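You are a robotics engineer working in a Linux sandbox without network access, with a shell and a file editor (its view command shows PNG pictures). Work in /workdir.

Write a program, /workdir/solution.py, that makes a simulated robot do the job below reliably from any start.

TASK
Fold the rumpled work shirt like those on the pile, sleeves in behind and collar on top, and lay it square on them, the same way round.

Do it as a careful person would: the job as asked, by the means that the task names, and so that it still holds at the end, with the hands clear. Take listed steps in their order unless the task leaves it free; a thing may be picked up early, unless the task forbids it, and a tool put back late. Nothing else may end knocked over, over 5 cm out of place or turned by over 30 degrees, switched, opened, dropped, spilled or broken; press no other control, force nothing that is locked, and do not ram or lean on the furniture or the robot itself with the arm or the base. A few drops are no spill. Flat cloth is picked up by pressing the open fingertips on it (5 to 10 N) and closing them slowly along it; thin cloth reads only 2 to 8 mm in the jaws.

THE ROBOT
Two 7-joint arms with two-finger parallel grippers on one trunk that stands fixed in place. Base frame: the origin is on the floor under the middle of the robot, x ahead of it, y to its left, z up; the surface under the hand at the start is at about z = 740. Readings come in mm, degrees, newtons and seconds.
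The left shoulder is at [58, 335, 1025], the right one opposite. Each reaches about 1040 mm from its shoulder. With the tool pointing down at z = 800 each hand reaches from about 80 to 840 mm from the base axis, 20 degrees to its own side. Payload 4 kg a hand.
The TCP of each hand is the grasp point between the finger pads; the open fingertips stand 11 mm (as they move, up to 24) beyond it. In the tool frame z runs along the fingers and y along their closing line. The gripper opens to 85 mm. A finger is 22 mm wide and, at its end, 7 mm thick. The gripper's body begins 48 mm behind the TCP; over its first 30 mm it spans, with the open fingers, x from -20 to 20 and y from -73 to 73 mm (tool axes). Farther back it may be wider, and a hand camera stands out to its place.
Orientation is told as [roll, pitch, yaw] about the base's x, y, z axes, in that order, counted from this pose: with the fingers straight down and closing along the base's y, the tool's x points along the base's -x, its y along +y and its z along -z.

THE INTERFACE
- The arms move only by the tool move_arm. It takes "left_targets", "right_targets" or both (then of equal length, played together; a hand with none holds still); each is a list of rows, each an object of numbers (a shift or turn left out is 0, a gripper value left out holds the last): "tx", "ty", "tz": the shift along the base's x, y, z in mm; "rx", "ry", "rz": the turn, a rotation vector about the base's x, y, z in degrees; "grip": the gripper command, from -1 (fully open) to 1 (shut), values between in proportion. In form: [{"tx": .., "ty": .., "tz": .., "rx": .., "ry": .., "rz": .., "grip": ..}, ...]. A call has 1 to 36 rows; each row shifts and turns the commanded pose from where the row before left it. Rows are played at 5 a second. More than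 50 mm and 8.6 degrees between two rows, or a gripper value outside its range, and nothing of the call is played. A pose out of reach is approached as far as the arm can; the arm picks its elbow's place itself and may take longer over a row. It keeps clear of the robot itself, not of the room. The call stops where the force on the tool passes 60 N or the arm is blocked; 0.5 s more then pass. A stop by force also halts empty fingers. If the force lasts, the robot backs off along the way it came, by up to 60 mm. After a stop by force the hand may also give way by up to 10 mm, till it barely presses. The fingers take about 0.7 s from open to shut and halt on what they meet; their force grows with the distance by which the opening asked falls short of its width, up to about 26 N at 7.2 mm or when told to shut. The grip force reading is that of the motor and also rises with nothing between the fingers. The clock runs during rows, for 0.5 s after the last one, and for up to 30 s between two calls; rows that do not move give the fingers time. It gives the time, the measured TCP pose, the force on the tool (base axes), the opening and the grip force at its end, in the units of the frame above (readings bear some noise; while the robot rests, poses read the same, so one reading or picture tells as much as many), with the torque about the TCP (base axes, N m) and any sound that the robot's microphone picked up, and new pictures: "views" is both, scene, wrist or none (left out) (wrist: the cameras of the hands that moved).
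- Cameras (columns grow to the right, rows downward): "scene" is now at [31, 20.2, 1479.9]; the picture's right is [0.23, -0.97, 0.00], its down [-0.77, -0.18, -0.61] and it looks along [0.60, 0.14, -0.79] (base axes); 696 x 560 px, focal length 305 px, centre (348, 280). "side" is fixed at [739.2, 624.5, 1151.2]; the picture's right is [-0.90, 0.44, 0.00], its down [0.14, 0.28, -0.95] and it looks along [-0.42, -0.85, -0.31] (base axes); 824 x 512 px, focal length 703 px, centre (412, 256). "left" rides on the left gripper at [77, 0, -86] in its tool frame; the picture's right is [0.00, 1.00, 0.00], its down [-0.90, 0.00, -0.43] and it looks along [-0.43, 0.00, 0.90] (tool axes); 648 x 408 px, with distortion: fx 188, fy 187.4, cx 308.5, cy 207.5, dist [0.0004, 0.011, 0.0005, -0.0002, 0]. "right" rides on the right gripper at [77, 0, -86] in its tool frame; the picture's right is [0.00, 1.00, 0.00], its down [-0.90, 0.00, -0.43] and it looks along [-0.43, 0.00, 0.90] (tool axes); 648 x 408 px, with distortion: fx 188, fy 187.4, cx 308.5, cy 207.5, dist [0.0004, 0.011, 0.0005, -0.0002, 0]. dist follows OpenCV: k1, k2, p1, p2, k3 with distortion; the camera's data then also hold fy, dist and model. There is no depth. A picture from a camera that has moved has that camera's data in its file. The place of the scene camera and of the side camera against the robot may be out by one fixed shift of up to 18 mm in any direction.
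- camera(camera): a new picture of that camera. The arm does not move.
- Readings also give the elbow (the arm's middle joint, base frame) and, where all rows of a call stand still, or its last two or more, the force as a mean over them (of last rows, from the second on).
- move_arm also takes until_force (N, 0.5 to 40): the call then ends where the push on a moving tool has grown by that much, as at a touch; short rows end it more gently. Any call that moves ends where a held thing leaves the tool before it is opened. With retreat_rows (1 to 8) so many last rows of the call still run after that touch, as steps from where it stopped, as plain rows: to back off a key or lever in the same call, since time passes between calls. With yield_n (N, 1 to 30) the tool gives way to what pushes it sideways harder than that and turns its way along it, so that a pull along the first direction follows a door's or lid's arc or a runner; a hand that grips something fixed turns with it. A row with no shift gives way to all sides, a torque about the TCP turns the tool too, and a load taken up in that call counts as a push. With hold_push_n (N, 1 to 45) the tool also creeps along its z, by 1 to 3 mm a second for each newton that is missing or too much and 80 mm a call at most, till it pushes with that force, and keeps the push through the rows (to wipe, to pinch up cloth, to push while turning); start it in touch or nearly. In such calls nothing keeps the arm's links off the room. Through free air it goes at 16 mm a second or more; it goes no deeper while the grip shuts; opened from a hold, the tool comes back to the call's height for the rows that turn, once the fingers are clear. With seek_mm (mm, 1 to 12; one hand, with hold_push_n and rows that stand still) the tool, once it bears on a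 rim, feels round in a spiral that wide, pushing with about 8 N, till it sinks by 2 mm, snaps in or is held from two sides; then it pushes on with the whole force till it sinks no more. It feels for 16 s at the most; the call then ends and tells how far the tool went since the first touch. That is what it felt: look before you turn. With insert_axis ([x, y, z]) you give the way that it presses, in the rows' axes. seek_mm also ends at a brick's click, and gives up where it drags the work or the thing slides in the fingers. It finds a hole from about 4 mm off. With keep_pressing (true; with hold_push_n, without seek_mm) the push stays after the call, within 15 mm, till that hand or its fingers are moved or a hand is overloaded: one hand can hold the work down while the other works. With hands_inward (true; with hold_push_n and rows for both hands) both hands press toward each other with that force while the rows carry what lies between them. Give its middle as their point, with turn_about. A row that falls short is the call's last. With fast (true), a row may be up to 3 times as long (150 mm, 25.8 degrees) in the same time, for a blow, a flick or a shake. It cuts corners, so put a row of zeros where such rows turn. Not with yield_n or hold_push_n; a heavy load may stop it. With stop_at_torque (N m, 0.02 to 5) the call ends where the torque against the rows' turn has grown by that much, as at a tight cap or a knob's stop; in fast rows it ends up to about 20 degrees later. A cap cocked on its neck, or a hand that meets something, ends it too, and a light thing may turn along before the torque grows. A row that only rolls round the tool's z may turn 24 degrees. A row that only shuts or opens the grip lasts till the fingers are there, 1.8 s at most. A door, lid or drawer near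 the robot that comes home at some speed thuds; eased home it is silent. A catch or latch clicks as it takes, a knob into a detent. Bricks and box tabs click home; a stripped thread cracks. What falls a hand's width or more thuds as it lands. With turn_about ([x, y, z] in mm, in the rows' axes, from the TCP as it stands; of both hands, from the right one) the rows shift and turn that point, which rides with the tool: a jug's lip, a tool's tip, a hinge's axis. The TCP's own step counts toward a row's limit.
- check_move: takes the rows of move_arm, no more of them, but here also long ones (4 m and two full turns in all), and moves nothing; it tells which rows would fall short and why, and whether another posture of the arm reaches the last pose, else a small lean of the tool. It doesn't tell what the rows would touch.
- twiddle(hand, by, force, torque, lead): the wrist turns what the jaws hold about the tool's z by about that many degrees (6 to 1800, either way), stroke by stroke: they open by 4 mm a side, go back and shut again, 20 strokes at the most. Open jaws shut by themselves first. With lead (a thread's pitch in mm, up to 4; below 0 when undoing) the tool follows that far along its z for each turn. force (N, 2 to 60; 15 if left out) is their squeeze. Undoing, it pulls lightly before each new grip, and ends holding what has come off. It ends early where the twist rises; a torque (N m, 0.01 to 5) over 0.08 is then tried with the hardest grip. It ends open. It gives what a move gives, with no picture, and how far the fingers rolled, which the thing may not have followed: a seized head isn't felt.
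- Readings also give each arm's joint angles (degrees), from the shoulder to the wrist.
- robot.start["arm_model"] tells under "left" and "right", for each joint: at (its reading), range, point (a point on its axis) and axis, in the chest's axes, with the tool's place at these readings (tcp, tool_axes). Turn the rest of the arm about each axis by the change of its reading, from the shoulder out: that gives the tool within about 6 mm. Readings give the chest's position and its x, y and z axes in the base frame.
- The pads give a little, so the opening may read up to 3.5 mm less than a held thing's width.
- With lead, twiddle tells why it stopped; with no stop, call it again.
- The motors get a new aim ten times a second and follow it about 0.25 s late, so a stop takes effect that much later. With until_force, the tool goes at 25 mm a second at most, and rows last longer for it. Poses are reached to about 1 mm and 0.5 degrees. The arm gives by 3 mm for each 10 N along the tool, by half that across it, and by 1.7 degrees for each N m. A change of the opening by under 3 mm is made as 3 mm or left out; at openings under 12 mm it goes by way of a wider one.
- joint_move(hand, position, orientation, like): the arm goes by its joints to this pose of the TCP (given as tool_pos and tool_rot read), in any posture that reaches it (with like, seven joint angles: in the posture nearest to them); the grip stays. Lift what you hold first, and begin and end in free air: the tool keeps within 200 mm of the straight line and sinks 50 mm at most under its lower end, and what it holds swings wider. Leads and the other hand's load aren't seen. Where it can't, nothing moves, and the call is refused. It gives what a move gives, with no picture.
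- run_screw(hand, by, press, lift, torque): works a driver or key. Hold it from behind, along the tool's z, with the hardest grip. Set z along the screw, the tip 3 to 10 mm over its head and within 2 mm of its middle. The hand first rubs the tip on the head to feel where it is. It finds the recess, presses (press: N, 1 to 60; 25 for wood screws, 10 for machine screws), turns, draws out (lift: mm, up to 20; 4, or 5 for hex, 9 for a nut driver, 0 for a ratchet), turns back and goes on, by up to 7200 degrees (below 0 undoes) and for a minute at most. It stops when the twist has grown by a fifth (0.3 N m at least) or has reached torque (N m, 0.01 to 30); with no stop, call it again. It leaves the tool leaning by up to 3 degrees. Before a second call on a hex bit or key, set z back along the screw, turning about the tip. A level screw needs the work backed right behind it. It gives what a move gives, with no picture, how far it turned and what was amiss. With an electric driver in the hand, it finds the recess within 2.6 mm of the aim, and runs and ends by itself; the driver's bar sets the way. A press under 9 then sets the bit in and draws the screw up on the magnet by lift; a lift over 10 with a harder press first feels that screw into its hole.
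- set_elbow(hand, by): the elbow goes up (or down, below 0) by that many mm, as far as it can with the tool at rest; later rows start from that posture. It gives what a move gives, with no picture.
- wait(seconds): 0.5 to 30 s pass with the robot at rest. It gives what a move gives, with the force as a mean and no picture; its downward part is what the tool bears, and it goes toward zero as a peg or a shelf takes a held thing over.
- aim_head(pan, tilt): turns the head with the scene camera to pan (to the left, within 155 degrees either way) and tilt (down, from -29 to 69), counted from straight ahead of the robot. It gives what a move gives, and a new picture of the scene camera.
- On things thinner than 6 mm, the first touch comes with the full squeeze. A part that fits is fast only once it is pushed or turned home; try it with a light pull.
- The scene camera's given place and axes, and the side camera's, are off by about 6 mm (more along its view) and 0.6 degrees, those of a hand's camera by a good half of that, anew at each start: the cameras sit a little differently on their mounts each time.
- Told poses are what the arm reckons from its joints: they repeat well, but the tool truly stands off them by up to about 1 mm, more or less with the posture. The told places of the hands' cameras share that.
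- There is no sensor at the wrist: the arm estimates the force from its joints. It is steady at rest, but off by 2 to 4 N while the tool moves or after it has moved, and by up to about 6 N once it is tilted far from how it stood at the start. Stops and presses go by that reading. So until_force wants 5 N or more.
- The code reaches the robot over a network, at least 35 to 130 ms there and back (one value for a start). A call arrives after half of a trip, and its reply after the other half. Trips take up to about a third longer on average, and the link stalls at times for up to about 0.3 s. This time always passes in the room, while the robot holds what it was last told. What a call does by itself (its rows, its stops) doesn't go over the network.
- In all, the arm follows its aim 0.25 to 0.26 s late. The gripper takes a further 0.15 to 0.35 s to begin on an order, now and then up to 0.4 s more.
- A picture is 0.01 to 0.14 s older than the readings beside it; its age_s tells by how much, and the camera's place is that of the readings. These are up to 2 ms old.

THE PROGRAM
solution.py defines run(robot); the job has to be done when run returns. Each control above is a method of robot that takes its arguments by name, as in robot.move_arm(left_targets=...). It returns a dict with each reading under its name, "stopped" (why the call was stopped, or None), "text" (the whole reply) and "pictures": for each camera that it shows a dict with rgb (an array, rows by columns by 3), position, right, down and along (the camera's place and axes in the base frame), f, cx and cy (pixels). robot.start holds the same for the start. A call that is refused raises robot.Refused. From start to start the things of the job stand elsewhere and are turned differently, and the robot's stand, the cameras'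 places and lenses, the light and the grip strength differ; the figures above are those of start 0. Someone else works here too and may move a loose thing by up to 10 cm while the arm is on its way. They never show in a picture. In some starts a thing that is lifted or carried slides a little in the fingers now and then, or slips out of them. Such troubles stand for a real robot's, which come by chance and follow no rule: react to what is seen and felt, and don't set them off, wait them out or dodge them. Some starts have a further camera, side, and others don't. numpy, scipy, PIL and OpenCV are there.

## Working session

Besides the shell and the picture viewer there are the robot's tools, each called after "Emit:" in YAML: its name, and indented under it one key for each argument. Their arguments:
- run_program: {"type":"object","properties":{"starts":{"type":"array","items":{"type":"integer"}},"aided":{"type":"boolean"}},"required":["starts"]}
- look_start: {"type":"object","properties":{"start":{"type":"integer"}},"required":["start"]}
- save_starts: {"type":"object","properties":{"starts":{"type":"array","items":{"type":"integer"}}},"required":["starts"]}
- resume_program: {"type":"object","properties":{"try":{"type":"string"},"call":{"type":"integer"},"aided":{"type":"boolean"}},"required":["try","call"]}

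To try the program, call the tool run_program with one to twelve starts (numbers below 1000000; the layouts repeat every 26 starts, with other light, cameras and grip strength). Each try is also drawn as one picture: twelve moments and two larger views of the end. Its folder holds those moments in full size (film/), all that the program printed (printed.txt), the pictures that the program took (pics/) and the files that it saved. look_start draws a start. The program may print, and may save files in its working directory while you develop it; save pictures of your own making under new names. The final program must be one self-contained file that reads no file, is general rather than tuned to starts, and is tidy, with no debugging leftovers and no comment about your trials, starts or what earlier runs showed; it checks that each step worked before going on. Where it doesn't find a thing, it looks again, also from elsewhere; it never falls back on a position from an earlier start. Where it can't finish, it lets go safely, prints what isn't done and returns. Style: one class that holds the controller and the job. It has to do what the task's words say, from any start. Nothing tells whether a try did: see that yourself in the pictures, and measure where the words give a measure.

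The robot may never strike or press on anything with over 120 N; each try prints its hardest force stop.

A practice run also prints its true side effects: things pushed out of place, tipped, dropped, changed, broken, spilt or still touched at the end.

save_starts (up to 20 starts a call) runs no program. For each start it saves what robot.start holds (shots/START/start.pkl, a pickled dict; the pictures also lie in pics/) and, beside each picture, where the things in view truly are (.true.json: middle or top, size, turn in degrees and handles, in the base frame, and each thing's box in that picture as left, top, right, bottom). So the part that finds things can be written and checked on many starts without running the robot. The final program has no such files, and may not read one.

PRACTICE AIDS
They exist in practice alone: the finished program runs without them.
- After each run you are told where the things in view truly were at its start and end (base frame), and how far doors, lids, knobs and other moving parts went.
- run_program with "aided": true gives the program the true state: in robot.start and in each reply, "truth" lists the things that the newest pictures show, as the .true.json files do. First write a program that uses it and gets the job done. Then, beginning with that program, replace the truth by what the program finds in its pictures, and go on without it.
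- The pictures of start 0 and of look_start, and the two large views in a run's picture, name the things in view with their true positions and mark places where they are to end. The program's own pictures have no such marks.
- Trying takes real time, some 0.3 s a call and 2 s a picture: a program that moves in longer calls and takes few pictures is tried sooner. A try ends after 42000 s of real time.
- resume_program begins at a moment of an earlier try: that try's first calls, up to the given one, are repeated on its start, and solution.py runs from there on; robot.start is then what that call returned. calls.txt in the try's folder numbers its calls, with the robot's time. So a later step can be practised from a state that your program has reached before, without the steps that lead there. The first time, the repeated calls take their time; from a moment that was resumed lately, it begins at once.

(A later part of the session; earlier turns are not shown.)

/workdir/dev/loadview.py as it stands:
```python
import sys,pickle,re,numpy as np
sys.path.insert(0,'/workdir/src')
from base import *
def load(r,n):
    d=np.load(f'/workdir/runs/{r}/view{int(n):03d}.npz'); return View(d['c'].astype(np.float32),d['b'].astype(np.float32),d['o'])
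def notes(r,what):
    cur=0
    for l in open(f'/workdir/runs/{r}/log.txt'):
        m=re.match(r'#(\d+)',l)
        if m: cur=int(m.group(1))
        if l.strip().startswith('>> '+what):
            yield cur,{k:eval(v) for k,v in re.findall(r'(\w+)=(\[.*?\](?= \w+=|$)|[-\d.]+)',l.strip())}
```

```bash
cd /workdir && diff dev/base_021.py src/base.py; cat dev/folds.py; cat dev/sum.sh; ls runs | tail -30
```

```text
24a25
> SIDE_FOLD = np.array([136.0, 128.0])  # the sides are folded deeper at shoulder and hem, as they open when hung
25a27
> PRINT = np.array([0.0, 4.0])  # where the print lies on a folded shirt
368c370
<         self.middle, self.axis, self.room = 0.0, 550.0, 760.0
---
>         self.middle, self.axis, self.room, self.left_end = 0.0, 550.0, 760.0, 380.0
371c373,374
<         self.stretch = (8, -4)
---
>         self.arc = 42
>         self.stops = {1: np.array([86.0, 24.0]), -1: np.array([56.0, 32.0])}
514c517,522
<         left = min([y for y in (o[:, 1].min() for o in outlines(other, 400)) if y > right + 300], default=right + 780)
---
>         self.left_end = min([y for y in (o[:, 1].min() for o in outlines(other, 400)) if y > right + 300], default=right + 780)
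>         self.axis = max(self.edge + 305, 595.0)
>         self.measure_room()
> 
>     def measure_room(self):
>         left, right = self.left_end, self.pile_edge() + 8
517c525,534
<         self.axis = max(self.edge + 305, 595.0)
---
> 
>     def watch_pile(self, pictures):
>         """Notice if someone has moved the pile."""
>         near = region(place(self.pile, whole(FOLDED)), 150)
>         for outline in outlines((top_view(pictures, PILE_TOP - 6)[1] > BLUE) & near, 70000):
>             pose, cost = self.fit_pile(outline)
>             self.note("watch", off=pose - self.pile, cost=cost)
>             if cost < 6 and np.linalg.norm(pose[:2] - self.pile[:2]) > 35:
>                 self.pile = pose
>                 self.measure_room()
577c594,596
<             view = self.shirt_in(*top_view(self.scan(columns), TABLE + height))
---
>             pictures = self.scan(columns)
>             self.watch_pile(pictures)
>             view = self.shirt_in(*top_view(pictures, TABLE + height))
685,686c704,708
<     def release(self, wipes, width=24.0):
<         """Open the fingers a little and stroke outward by each hand's shift, which lays the pinched end flat."""
---
>     def release(self, wipes, width=24.0, rise=0.0):
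>         """Open the fingers a little and stroke outward by each hand's shift, which lays the pinched end flat.
> 
>         Over other cloth the stroke has to rise, or it drags the end along.
>         """
690c712
<             way = [tip + np.append(shift, 0) / 2, tip + np.append(shift, 0), tip + np.append(shift, 90)]
---
>             way = [tip + np.append(shift, rise) / 2, tip + np.append(shift, rise), tip + np.append(shift, 90)]
795c817
<         span = np.clip(np.linalg.norm(between) + 2, 530, 580) if lies_open else 540.0
---
>         span = np.clip(np.linalg.norm(between) + 6, 562, 580) if lies_open else 550.0
812c834
<         if cost > 7 or not 590 < length < 690 or max(skew, slant) > 16 or width < 385:
---
>         if cost > 7 or not 590 < length < 690 or max(skew, slant) > 16 or width < 360:
842c864
<                 if leftward and misses < 2 and (lies_open or flips < 3):
---
>                 if leftward and misses < 2 and flips < (7 if lies_open else 3):
870,871c892
<             ways[hand] = [above(middle + radius * np.cos(angle) + outward * min(angle / 2, 1),
<                                 14 + 0.8 * np.linalg.norm(radius) * np.sin(angle))
---
>             ways[hand] = [above(middle + radius * np.cos(angle) + outward * min(angle / 2, 1), 19 + self.arc * np.sin(angle))
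878c899
<         `stops` tells for each hand how far short of the middle line it lets go.
---
>         `stops` tells how far short of the middle line the shoulder and the hem corner are let go.
889a911
>         stops = dict(zip(HANDS, stops))
894,895c916,917
<                        self.stretch[sign < 0])
<         self.release({hand: place((0, 0, pose[2]), (-wipe * sign, 0)) for hand, wipe in (("left", 36), ("right", 50))})
---
>                        8.0 if sign > 0 else -4.0)
>         self.release({hand: place((0, 0, pose[2]), (-26 * sign, 0)) for hand in HANDS}, width=30, rise=26)
902,908c924,933
<         """Fold both sides in, a little deeper at the hem; the second fold makes up in part for the first."""
<         view, pose = self.fold_side(view, pose, 1, {"left": 98.0, "right": 42.0})
<         excess = {hand: np.mean([view.edges(pose, along)[1] for along in stations]) - wanted
<                   for hand, stations, wanted in (("left", (400, 460, 520), 138), ("right", (60, 130, 200), 128))}
<         self.check({"the first side is not folded straight": max(map(abs, excess.values())) > 32})
<         view, pose = self.fold_side(view, pose, -1, {hand: stop - np.clip(excess[hand], -24, 24)
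<                                                      for hand, stop in (("left", 60.0), ("right", 58.0))})
---
>         """Fold both sides in; the second fold makes up in part for the first, and a later attempt for both."""
>         excess = np.zeros(2)
>         for sign in (1, -1):
>             view, pose = self.fold_side(view, pose, sign, self.stops[sign] - np.clip(excess, -24, 24))
>             edges = np.array([[view.edges(pose, along) for along in stations] for stations in ((400, 460, 520), (60, 130, 200))])
>             error = sign * edges[..., int(sign > 0)].mean(1) - SIDE_FOLD + np.clip(excess, -24, 24) / 2
>             self.stops[sign] -= np.clip(error, -30, 30)
>             self.note("error", error=error)
>             self.check({"a side is not folded straight": np.abs(error).max() > 30})
>             excess = error
936c961
<         stations = ((30, 75), (110, 85), (reach - 150, 85), (reach - 40, 46), (reach, 28))
---
>         stations = ((30, 75), (110, 85), (reach - 150, 85), (reach - 40, 56), (reach, 38))
938c963
<         self.release({hand: 54 * way + 12 * unit(xy - sum(held.values()) / 2) for hand, xy in held.items()})
---
>         self.release({hand: 28 * way + 6 * unit(xy - sum(held.values()) / 2) for hand, xy in held.items()}, width=32, rise=28)
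1076c1101
<             offset, slant = lettering.mean(0)[0], np.degrees(np.arctan(np.polyfit(*lettering.T, 1)[0]))
---
>             offset, slant = np.abs(lettering.mean(0) - PRINT).max(), np.degrees(np.arctan(np.polyfit(*lettering.T, 1)[0]))
1078c1103
<         print(f"On the pile it overhangs by {overhang:.0f} mm, and its print is {abs(offset):.0f} mm off the middle.")
---
>         print(f"On the pile it overhangs by {overhang:.0f} mm, and its print is {offset:.0f} mm out of place.")
1080c1105
<                            "the shirt does not lie square on the pile": abs(offset) > TOLERANCE + 5 or abs(slant) > 15})
---
>                            "the shirt does not lie square on the pile": offset > TOLERANCE + 3 or abs(slant) > 15})
1114a1140
>         self.measure_room()
# folds.py out RUN... : for each side fold: view before, scene at the end of the arc, view after; all in the shirt's frame
import sys,json,cv2,re,glob,numpy as np
sys.path.insert(0,'/workdir/src'); sys.path.insert(0,'/workdir/dev')
from loadview import *; from montage import montage
S=1.35
A,B=np.meshgrid(np.arange(290,-300,-S),np.arange(700,-50,-S),indexing='ij')
def grid(o,t):
    for c in(130,0,-130): o[int((290-c)/S),::4]=(0,255,255)
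    cv2.putText(o,t,(4,14),0,.5,(0,255,255),1); return o
def top(r,n,xy):
    v=load(r,n); c=to_cell(xy).astype(np.float32)
    return np.ascontiguousarray(np.clip((cv2.remap(v.colours,c,None,cv2.INTER_CUBIC)[...,::-1]-20)*1.6,0,255).astype(np.uint8))
def scene(r,k,xy):
    f=sorted(glob.glob(f'/workdir/runs/{r}/pics/*_scene.png'))[1:][k][:-4]; j=json.load(open(f+'.json')); im=cv2.imread(f+'.png')
    pic={k:np.array(j[k],float) for k in('position','right','down','along')}; pic.update(f=j['f'],cx=j['cx'],cy=j['cy'])
    u,v,_=project(pic,np.dstack([xy,np.full(A.shape,745.)])); return np.clip((cv2.remap(im,u,v,cv2.INTER_CUBIC)-10.)*1.6,0,255).astype(np.uint8)
def scenes(r):
    k=-1; out={}
    for l in open(f'/workdir/runs/{r}/log.txt'):
        m=re.match(r'#(\d+) \S+ (\w+)<?(\w*)\((\d+)',l)
        if not m: continue
        a,b=m.group(2),m.group(3)
        if a=='prepare' and m.group(4)=='0': k+=1
        elif a in('lay','fold_over','fold_hem','stack','put_down','lay_by_diagonal','pinch_tail') and int(m.group(4)): k+=1; out[int(m.group(1))]=(k,a)
    return out
if __name__=='__main__':
  ims=[]
  for a in sys.argv[2:]:
    r,which=a.split('/'); sc=scenes(r); views=sorted(int(f[-7:-4]) for f in glob.glob(f'/workdir/runs/{r}/view*.npz'))
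    N=list(notes(r,'sides'))
    for w in which:
        n,k=N[int(w)]; xy=place(np.array(k['pose']),np.dstack([A,B]).reshape(-1,2)).reshape(A.shape+(2,))
        c=max(x for x in sc if x<n and sc[x][1]=='fold_over'); before=max(v for v in views if v<c)
        ims+=[grid(top(r,before,xy),f'{r} {before}'),grid(scene(r,sc[c][0],xy),f'arc {c} stops {k["stops"]}'),grid(top(r,n,xy),f'after {n}')]
  cv2.imwrite(f'/workdir/view/{sys.argv[1]}.png',montage(ims,3))
#!/bin/bash
for d in /workdir/runs/$1_start*; do echo "=== ${d##*/}"; grep -E 'PRINT|>> (flat|sides|package|placed|true|stack|returned)|QUIT' $d/log.txt | sed 's/, /,/g; s/\.0\b//g; s/^ *>> //' | uniq | cut -c1-300; done
018_start100
018_start126
018_start152
018_start22
018_start48
018_start74
019_start20
019_start22
019_start3
019_start48
019_start74
019_start9
020_start18
020_start21
020_start22
020_start3
020_start6
020_start8
021_start1
021_start11
021_start18
021_start21
021_start6
021_start8
022_start27
022_start32
022_start36
022_start38
022_start46
022_start51
```

```bash
cd /workdir && dev/sum.sh 021 | grep -E '===|sides|placed|PRINT' | cut -c1-260; python dev/folds.py f 021_start1/01 021_start11/01 021_start18/0 021_start21/0
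```

```text
=== 021_start1
sides held=[[236.7,583.8],[222.6,12.2]] stops=[98,42] pose=[618.3,-324.9,90.5] edges=[[-244,88.1],[-243.1,97],[-241.8,104.3],[-300.5,103.6],[-297.5,102.6]] neck=[1.1,656.3]
PRINT Attempt 1 did not work out: the first side is not folded straight.
sides held=[[230.8,585.9],[222.7,11.4]] stops=[98,42] pose=[647.8,-301.6,90.3] edges=[[-241.6,92.4],[-239.1,102.9],[-238.4,107.6],[-337.7,110.3],[-305.1,110.9]] neck=[-2.6,660.8]
sides held=[[-295.9,554.3],[-226.7,10]] stops=[72,82] pose=[647.8,-301.6,90.3] edges=[[-129.6,86.4],[-133.1,96.9],[-136.4,103.6],[-139.7,108.3],[-137.2,108.9]] neck=[-6.2,659.5]
PRINT Attempt 2 did not work out: the sides are not folded straight.
sides held=[[243.7,559.6],[218.8,5.3]] stops=[98,42] pose=[613.3,-319.3,92.6] edges=[[-239.6,108.8],[-243.1,111.8],[-245.9,114.1],[-277.6,113.2],[-274.2,118.6]] neck=[-0.9,650.2]
=== 021_start11
sides held=[[245.5,585.7],[221.5,13.7]] stops=[98,42] pose=[576.2,-278.9,89.8] edges=[[-236.4,131.6],[-236.8,139.3],[-239.3,142.8],[-317.8,140.3],[-292.1,137.9]] neck=[-0.7,663]
sides held=[[-289.2,550.4],[-221.9,8.1]] stops=[55.5,48] pose=[576.2,-278.9,89.8] edges=[[-104.4,125.6],[-114.8,133.3],[-125.3,134.8],[-137.8,134.3],[-138.2,133.9]] neck=[-3.1,661.6]
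PRINT The folded shirt measures 270 by 334 mm.
placed edges=[[-135.1,131.6],[-137.2,133.4],[-149.2,139.5],[-152.3,143.6],[-152.2,145.7]] ends=[[-174.5,158.2],[-172.7,182.8],[-171.9,171.7],[-171.4,184.4],[-169.9,159.3]] print=[1.7,1] slant=-1 creases=0.023
PRINT On the pile it overhangs by 12 mm,and its print is 2 mm off the middle.
PRINT The shirt lies folded on the pile.
=== 021_start18
sides held=[[234.2,577.3],[220.7,8.5]] stops=[98,42] pose=[632.6,147.1,90.5] edges=[[-240.3,119.8],[-239.3,124.8],[-239.9,132.2],[-312.5,131.6],[-291.4,130.6]] neck=[7.1,658.1]
sides held=[[-283.7,555.2],[-229.3,12.2]] stops=[68.3,61.4] pose=[632.6,147.1,90.5] edges=[[-132.2,107.8],[-139.2,116.8],[-143.9,124.2],[-140.5,127.6],[-135.4,126.7]] neck=[1.8,656.7]
PRINT The folded shirt measures 265 by 354 mm.
placed edges=[[-140.4,129.6],[-134.8,133.2],[-133.2,138.8],[-137.5,148.5],[-137.8,144.2]] ends=[[-173.1,163],[-174.9,185.2],[-182.5,173.6],[-184.1,188],[-185.9,166.1]] print=[-10.2,12.6] slant=-1.9 creases=0.019
PRINT On the pile it overhangs by 8 mm,and its print is 10 mm off the middle.
PRINT The shirt lies folded on the pile.
=== 021_start21
sides held=[[226.7,583.1],[223.8,11]] stops=[98,42] pose=[592.8,-367.4,87.8] edges=[[-240.4,140],[-240.8,145.8],[-244.5,148],[-334.3,146.1],[-296.4,135.9]] neck=[0.5,655.3]
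sides held=[[-291.1,551.6],[-226.9,8.7]] stops=[48.5,42.8] pose=[592.8,-367.4,87.8] edges=[[-118.6,132],[-124.7,141.7],[-128.1,142.1],[-124,142.4],[-118.7,133.9]] neck=[-3.6,654.2]
PRINT The folded shirt measures 272 by 344 mm.
placed edges=[[-140,140.8],[-140.4,141.9],[-156.1,152],[-161.7,159.7],[-153.4,158.4]] ends=[[-182.1,150.6],[-182.6,173.1],[-177.1,166.6],[-177.2,188.3],[-175.9,169.5]] print=[-2.3,1.3] slant=1.7 creases=0.022
PRINT On the pile it overhangs by 24 mm,and its print is 2 mm off the middle.
PRINT The shirt lies folded on the pile.
=== 021_start6
=== 021_start8
sides held=[[219.7,583.4],[224.5,10.9]] stops=[98,42] pose=[605.9,-312.8,88.2] edges=[[-241.4,123.1],[-238.9,123.5],[-243.6,130.6],[-338.4,124.2],[-289.9,120.4]] neck=[1,657.2]
sides held=[[-288.9,550.1],[-224.6,8.4]] stops=[71.6,62.4] pose=[605.9,-312.8,88.2] edges=[[-129.4,113.1],[-130.8,117.4],[-139.6,124.9],[-142.3,122.2],[-142.1,118.1]] neck=[-2.2,656.4]
PRINT The folded shirt measures 260 by 358 mm.
placed edges=[[-131.4,139.3],[-146.5,141.7],[-157.6,148.1],[-162.9,149.8],[-157.5,142.6]] ends=[[-201.2,153.5],[-195.5,177.8],[-184.5,168],[-176.4,181.2],[-175.6,172.8]] print=[-2,-38.2] slant=2.1 creases=0.04
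PRINT On the pile it overhangs by 23 mm,and its print is 2 mm off the middle.
PRINT The shirt lies folded on the pile.
```

View /workdir/view/f.png

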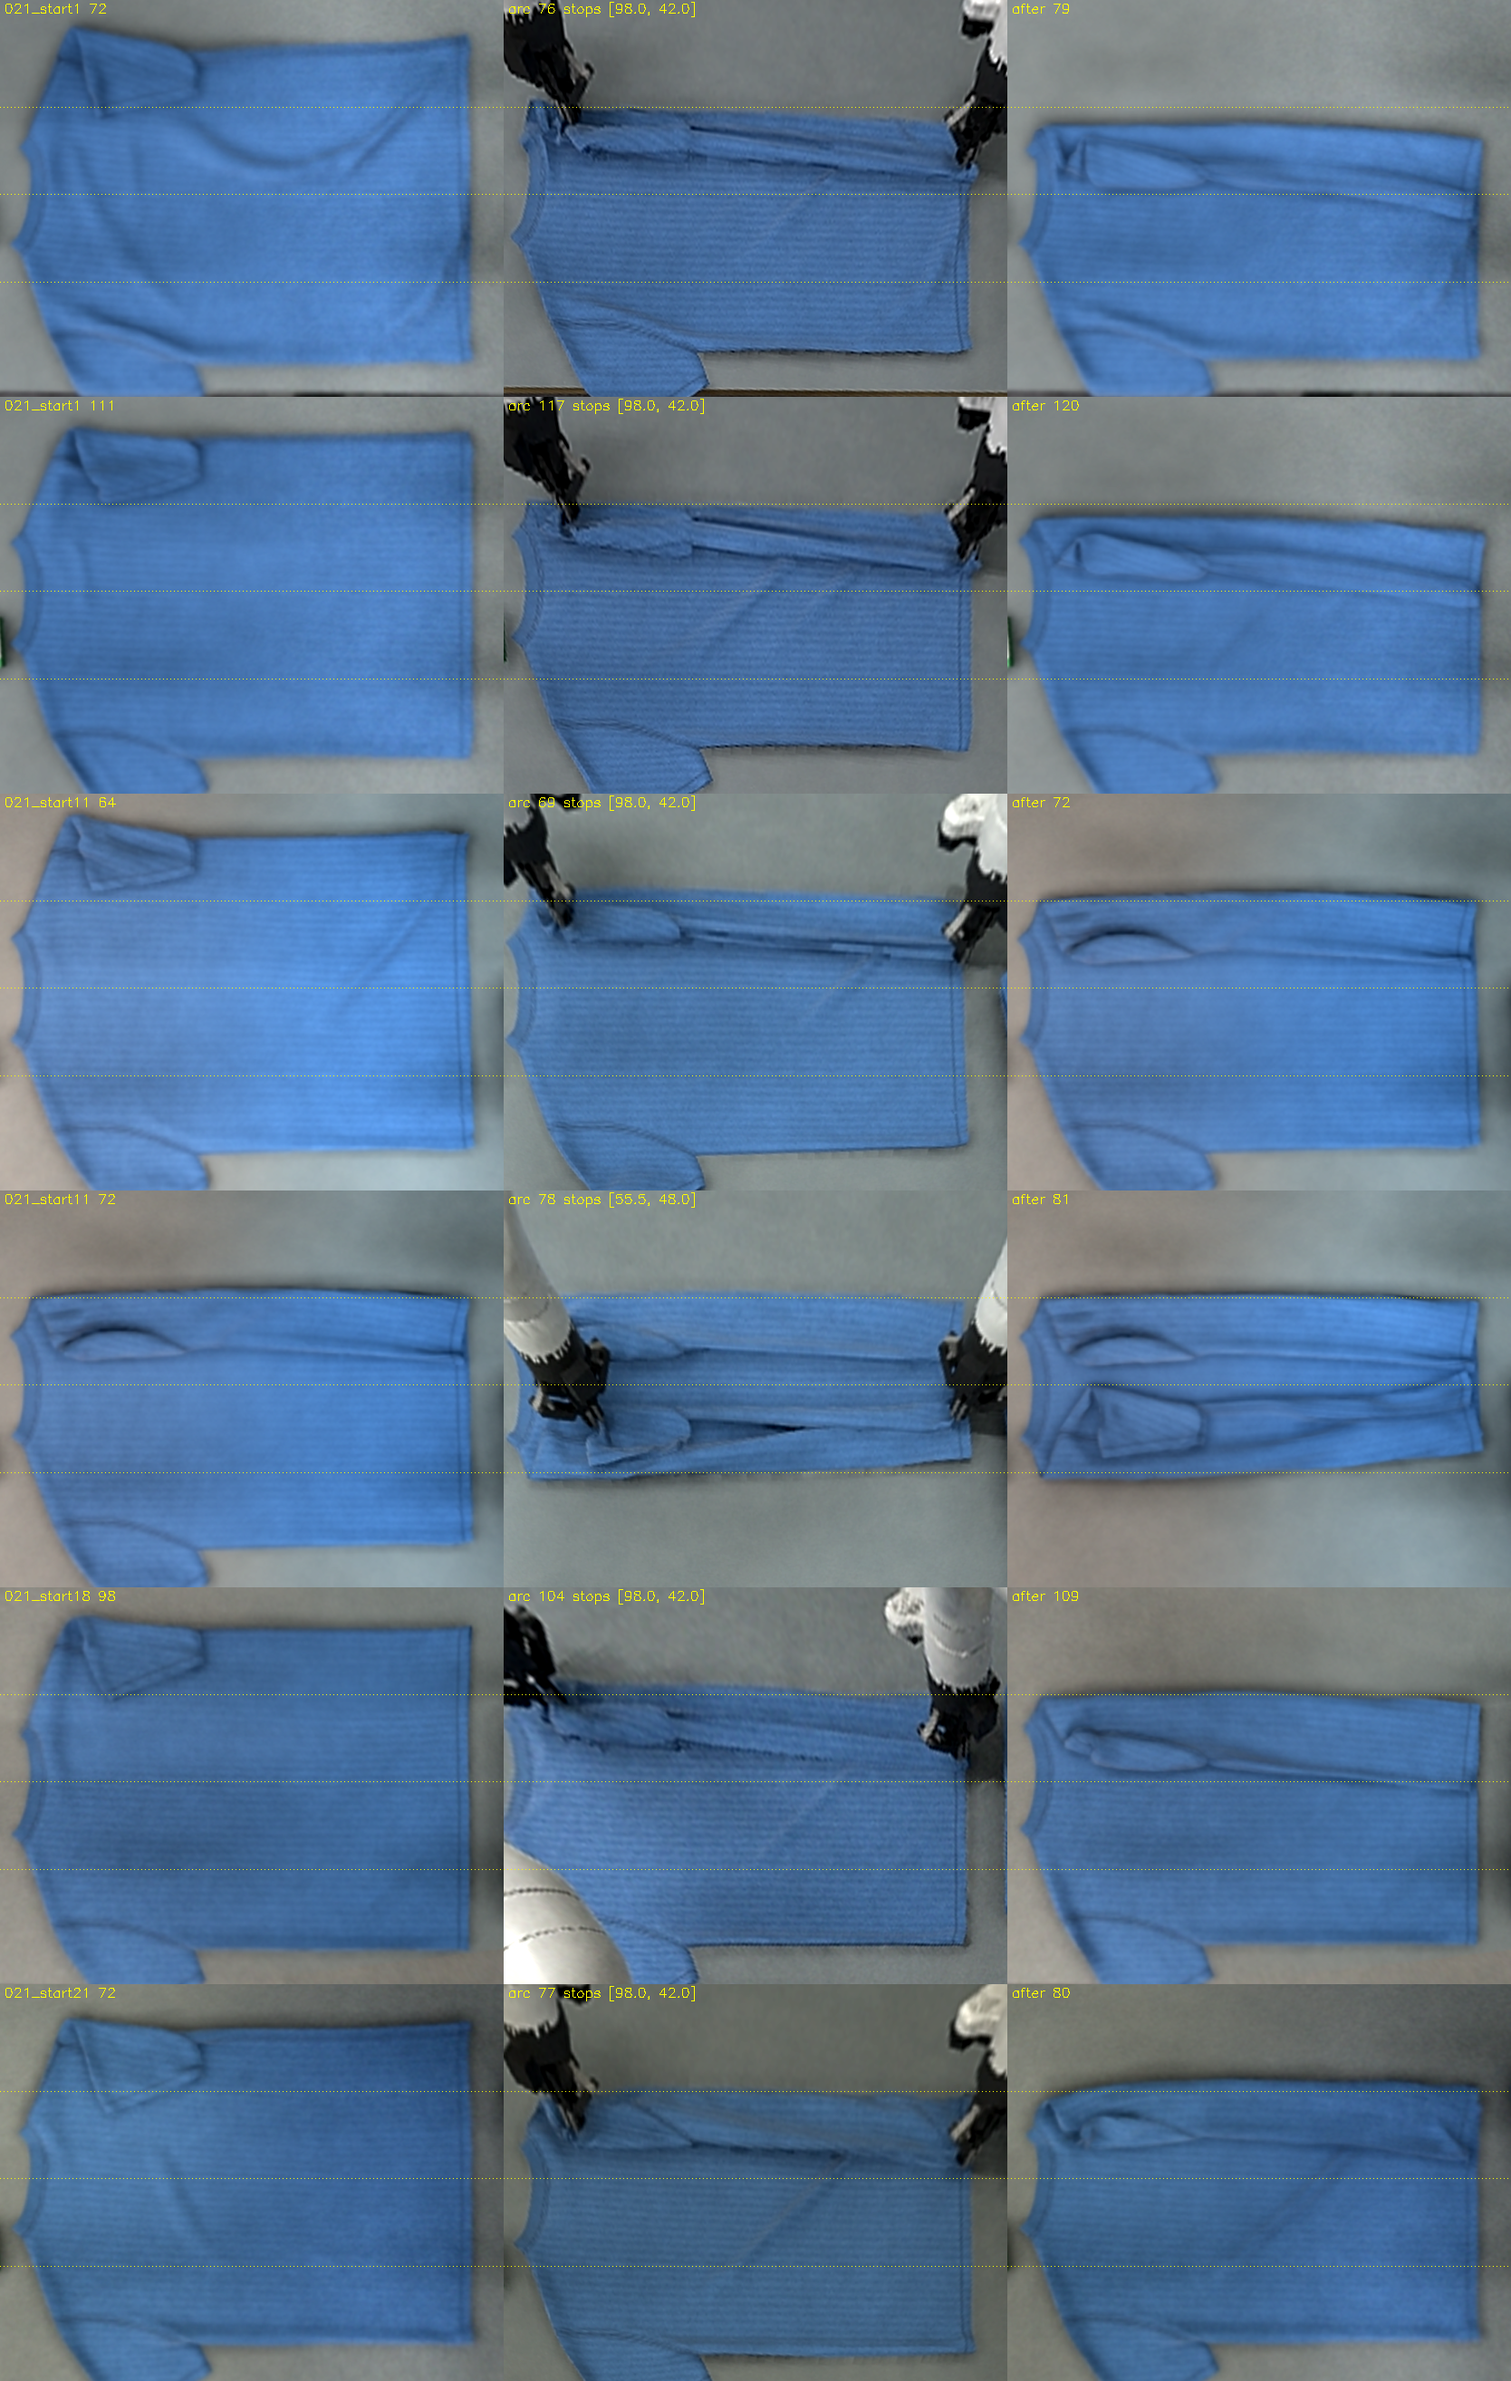

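```bash
cd /workdir && for r in runs/02[0-2]_start*; do echo "=== ${r##*/} $(grep -m1 '>> ws' $r/log.txt | cut -c7-)"; grep -E '>> flat|>> side |release<lay|PRINT Att' $r/log.txt | python3 -c "
import sys,re
out=[]
for l in sys.stdin:
    if 'flat?' in l:
        g=dict(re.findall(r'(\w+)=(\[[^]]*\]|\S+)',l)); ok=float(g['collar'])<=7 and float(g['width'])>=360 and 590<float(g['length'])<690
        out.append(('%s[x%.0f w%.0f c%.3f]'%('UP' if float(g['up']) else 'DN',eval(g['pose'])[0],float(g['width']),float(g['creases']))) if ok else 'x')
    elif 'side ' in l:
        g=dict(re.findall(r'(\w+)=(\[[^]]*\]|\S+)',l))
        if float(g['cost'])<13.5: out.append('(s%+d h%.0f c%.0f %s)'%(float(g['sign']),eval(g['pose'])[2],float(g['cost']),'u' if float(g['up']) else 'd'))
    elif 'release' in l: out.append('>')
    else: out.append('ATT')
print(' '.join(out))"; done; grep -h '>> true' runs/02[0-2]_start*/log.txt | uniq | sed 's/, /,/g' | cut -c1-260
```

```text
=== 020_start18 ws edge=322.0 middle=480.2 axis=627.0 room=811.8
x > x (s-1 h132 c7 d) > UP[x660 w433 c0.093] > DN[x647 w462 c0.043]
=== 020_start21 ws edge=270.0 middle=-30.0 axis=595.0 room=760.1
x > x (s-1 h141 c10 d) > UP[x591 w473 c0.012] > DN[x594 w460 c0.041]
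=== 020_start22 ws edge=366.0 middle=-38.0 axis=671.0 room=932.1
x > x > x (s+1 h228 c5 d) > x (s-1 h136 c5 d) > UP[x679 w433 c0.097] > DN[x674 w408 c0.061] > UP[x683 w446 c0.043] > DN[x683 w450 c0.018] ATT
=== 020_start3 ws edge=362.0 middle=68.0 axis=667.0 room=935.8
x > x (s+1 h240 c10 d) > x > x (s+1 h218 c4 d) > x (s-1 h156 c12 d) > x (s-1 h257 c11 d) > x (s-1 h256 c10 d) > x (s-1 h146 c4 d) > UP[x671 w459 c0.016] > DN[x680 w447 c0.016] ATT x
=== 020_start6 ws edge=274.0 middle=-140.0 axis=595.0 room=815.9
x > x (s+1 h268 c6 d) > x > x (s+1 h301 c10 d) (s-1 h97 c12 d) > x (s+1 h221 c5 d) > x (s-1 h140 c4 d) > UP[x600 w421 c0.075] > DN[x617 w448 c0.034] ATT x
=== 020_start8 ws edge=218.0 middle=18.0 axis=595.0 room=920.7
x > x (s-1 h138 c9 d) > UP[x585 w478 c0.012] > DN[x596 w455 c0.028]
=== 021_start1 ws edge=322.0 middle=20.0 axis=627.0 room=890.5
=== 021_start11 ws edge=222.0 middle=66.0 axis=595.0 room=762.6
x > x (s-1 h137 c9 d) > UP[x624 w471 c0.000] > DN[x574 w466 c0.000]
=== 021_start18 ws edge=322.0 middle=478.3 axis=627.0 room=813.7
x > x (s-1 h133 c6 d) > UP[x626 w458 c0.012] > DN[x666 w454 c0.062] > UP[x648 w461 c0.005] > DN[x624 w476 c0.001]
=== 021_start21 ws edge=270.0 middle=-29.8 axis=595.0 room=759.6
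x > x (s-1 h139 c6 d) > UP[x593 w460 c0.052] > DN[x590 w467 c0.004]
=== 021_start6 ws edge=274.0 middle=-140.0 axis=595.0 room=816.3
x > x (s+1 h255 c12 d) > x (s-1 h149 c10 u) > DN[x686 w428 c0.022] > UP[x584 w402 c0.080] > DN[x609 w416 c0.064] > UP[x613 w370 c0.109] (s-1 h254 c10 d) x > x (s+1 h98 c13 d) > x > x
=== 021_start8 ws edge=218.0 middle=18.0 axis=595.0 room=920.4
x > x (s-1 h138 c11 d) > UP[x586 w470 c0.008] > DN[x605 w473 c0.017]
=== 022_start27 ws edge=320.0 middle=22.0 axis=625.0 room=887.2
=== 022_start32 ws edge=272.0 middle=-138.0 axis=595.0 room=816.2
=== 022_start36 ws edge=266.0 middle=407.8 axis=595.0 room=934.2
=== 022_start38 ws edge=366.0 middle=70.0 axis=671.0 room=878.0
x > x (s+1 h275 c12 d) > x > x (s+1 h203 c11 d) > x (s+1 h216 c6 d) > x (s-1 h160 c13 d) > x (s+1 h224 c6 d) > x (s+1 h217 c12 d) > x (s+1 h218 c3 d)
=== 022_start46 ws edge=320.0 middle=-90.0 axis=625.0 room=864.1
=== 022_start51 ws edge=268.0 middle=328.6 axis=595.0 room=811.4
x > x (s-1 h134 c13 d) > UP[x625 w452 c0.020] > DN[x609 w466 c0.009] ATT x x
   >> true corners=[[159.3,129.2],[-158.2,103.8],[-140.3,-186.6],[148.0,-172.6]] centre=[6.5,-30.1] neck=[29.7,155.5] own=[[-96.1,111.7],[92.3,128.4],[123.0,56.9],[-31.3,38.6]] top=38.0
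   >> true corners=[[168.9,138.7],[-121.0,134.3],[-145.9,-172.9],[147.5,-167.4]] centre=[4.0,-21.1] neck=[14.9,151.3] own=[[-79.3,96.4],[130.3,139.0],[110.4,77.1],[-116.3,60.7]] top=43.0
   >> true corners=[[170.5,137.3],[-119.7,134.2],[-145.9,-171.4],[147.1,-169.1]] centre=[4.4,-21.0] neck=[16.4,151.4] own=[[-78.5,96.4],[132.1,137.9],[111.3,76.3],[-114.6,61.0]] top=43.0
   >> true corners=[[-152.9,152.3],[-143.4,-174.2],[142.7,-174.2],[114.4,172.6]] centre=[-2.6,-16.3] neck=[-36.5,176.5] own=[[-93.1,100.3],[163.5,81.6],[155.6,91.9],[-39.5,84.9]] top=41.0
   >> true corners=[[-158.3,145.8],[-144.5,-173.2],[151.0,-165.5],[116.0,165.7]] centre=[-3.7,-15.4] neck=[-47.0,169.6] own=[[-90.4,103.5],[163.5,81.6],[155.6,91.9],[-38.6,86.0]] top=39.0
   >> true corners=[[144.7,160.5],[-140.6,103.2],[-123.8,-186.2],[144.6,-165.2]] centre=[6.6,-21.0] neck=[14.3,158.2] own=[[-51.3,97.3],[129.3,133.3],[101.3,90.6],[-72.7,33.7]] top=58.0
   >> true corners=[[146.7,159.0],[-138.7,104.7],[-122.6,-185.4],[145.1,-166.0]] centre=[8.3,-20.3] neck=[16.9,158.5] own=[[-48.2,97.8],[132.2,132.4],[103.1,90.0],[-70.3,34.5]] top=58.0
   >> true corners=[[146.2,143.8],[-143.5,148.2],[-128.9,-161.1],[127.1,-160.5]] centre=[0.1,-5.1] neck=[2.5,164.1] own=[[-35.9,130.2],[91.9,117.8],[78.7,77.5],[-55.6,88.0]] top=42.0
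   >> true corners=[[149.0,150.0],[-130.0,156.0],[-130.0,-165.0],[130.0,-181.0]] centre=[7.0,-15.0] neck=[4.0,172.0] own=[[-45.0,122.0],[117.0,75.0],[116.0,82.0],[-3.0,72.0]] top=39.0
   >> true corners=[[156.7,146.6],[-147.9,121.6],[-130.6,-177.6],[136.9,-161.1]] centre=[6.6,-12.5] neck=[-2.8,161.9] own=[[-59.8,126.0],[152.0,144.9],[149.2,91.4],[-83.7,71.6]] top=43.0
   >> true corners=[[160.0,144.5],[-145.5,123.9],[-132.7,-176.2],[135.1,-163.6]] centre=[7.8,-12.6] neck=[-0.3,162.4] own=[[-57.3,126.7],[154.1,142.0],[152.3,88.5],[-81.2,72.2]] top=43.0
   >> true corners=[[126.3,165.8],[-170.4,128.2],[-119.3,-191.2],[131.6,-165.4]] centre=[-2.7,-22.6] neck=[-5.9,129.6] own=[[-123.4,145.8],[92.3,175.2],[105.3,57.8],[-26.2,52.6]] top=46.0
   >> true corners=[[126.2,166.4],[-165.1,123.7],[-120.2,-191.2],[131.3,-165.6]] centre=[-2.6,-22.2] neck=[-6.1,130.5] own=[[-125.7,143.0],[93.1,174.4],[105.5,57.7],[-25.7,52.8]] top=46.0
   >> true corners=[[134.4,132.6],[-141.2,137.8],[-130.4,-164.6],[115.9,-201.6]] centre=[-1.4,-34.2] neck=[-20.9,162.3] own=[[-11.0,116.1],[100.1,43.9],[129.2,61.5],[-56.9,37.4]] top=49.0
   >> true corners=[[124.5,146.7],[-149.1,131.4],[-121.9,-177.6],[122.1,-169.8]] centre=[-4.1,-17.2] neck=[-15.8,148.4] own=[[-51.4,139.5],[61.1,153.4],[128.9,62.8],[-65.3,61.7]] top=39.0
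   >> true corners=[[124.0,147.0],[-149.6,131.9],[-123.0,-177.0],[121.2,-170.0]] centre=[-3.8,-17.3] neck=[-15.5,149.3] own=[[-51.9,139.7],[61.4,153.7],[127.8,64.1],[-66.5,61.5]] top=39.0
   >> true corners=[[96.7,148.6],[-148.7,115.1],[-100.2,-200.0],[130.8,-183.4]] centre=[0.1,-34.5] neck=[-47.8,143.3] own=[[-30.7,103.0],[65.5,100.8],[131.9,67.5],[-80.8,56.4]] top=45.0Traceback (most recent call last):
  File "<string>", line 10, in <module>
    if float(g['cost'])<13.5: out.append('(s%+d h%.0f c%.0f %s)'%(float(g['sign']),eval(g['pose'])[2],float(g['cost']),'u' if float(g['up']) else 'd'))
             ~^^^^^^^^
KeyError: 'cost'
Traceback (most recent call last):
  File "<string>", line 10, in <module>
    if float(g['cost'])<13.5: out.append('(s%+d h%.0f c%.0f %s)'%(float(g['sign']),eval(g['pose'])[2],float(g['cost']),'u' if float(g['up']) else 'd'))
             ~^^^^^^^^
KeyError: 'cost'
Traceback (most recent call last):
  File "<string>", line 10, in <module>
    if float(g['cost'])<13.5: out.append('(s%+d h%.0f c%.0f %s)'%(float(g['sign']),eval(g['pose'])[2],float(g['cost']),'u' if float(g['up']) else 'd'))
             ~^^^^^^^^
KeyError: 'cost'
Traceback (most recent call last):
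  File "<string>", line 10, in <module>
    if float(g['cost'])<13.5: out.append('(s%+d h%.0f c%.0f %s)'%(float(g['sign']),eval(g['pose'])[2],float(g['cost']),'u' if float(g['up']) else 'd'))
             ~^^^^^^^^
KeyError: 'cost'
Traceback (most recent call last):
  File "<string>", line 10, in <module>
    if float(g['cost'])<13.5: out.append('(s%+d h%.0f c%.0f %s)'%(float(g['sign']),eval(g['pose'])[2],float(g['cost']),'u' if float(g['up']) else 'd'))
             ~^^^^^^^^
KeyError: 'cost'
```

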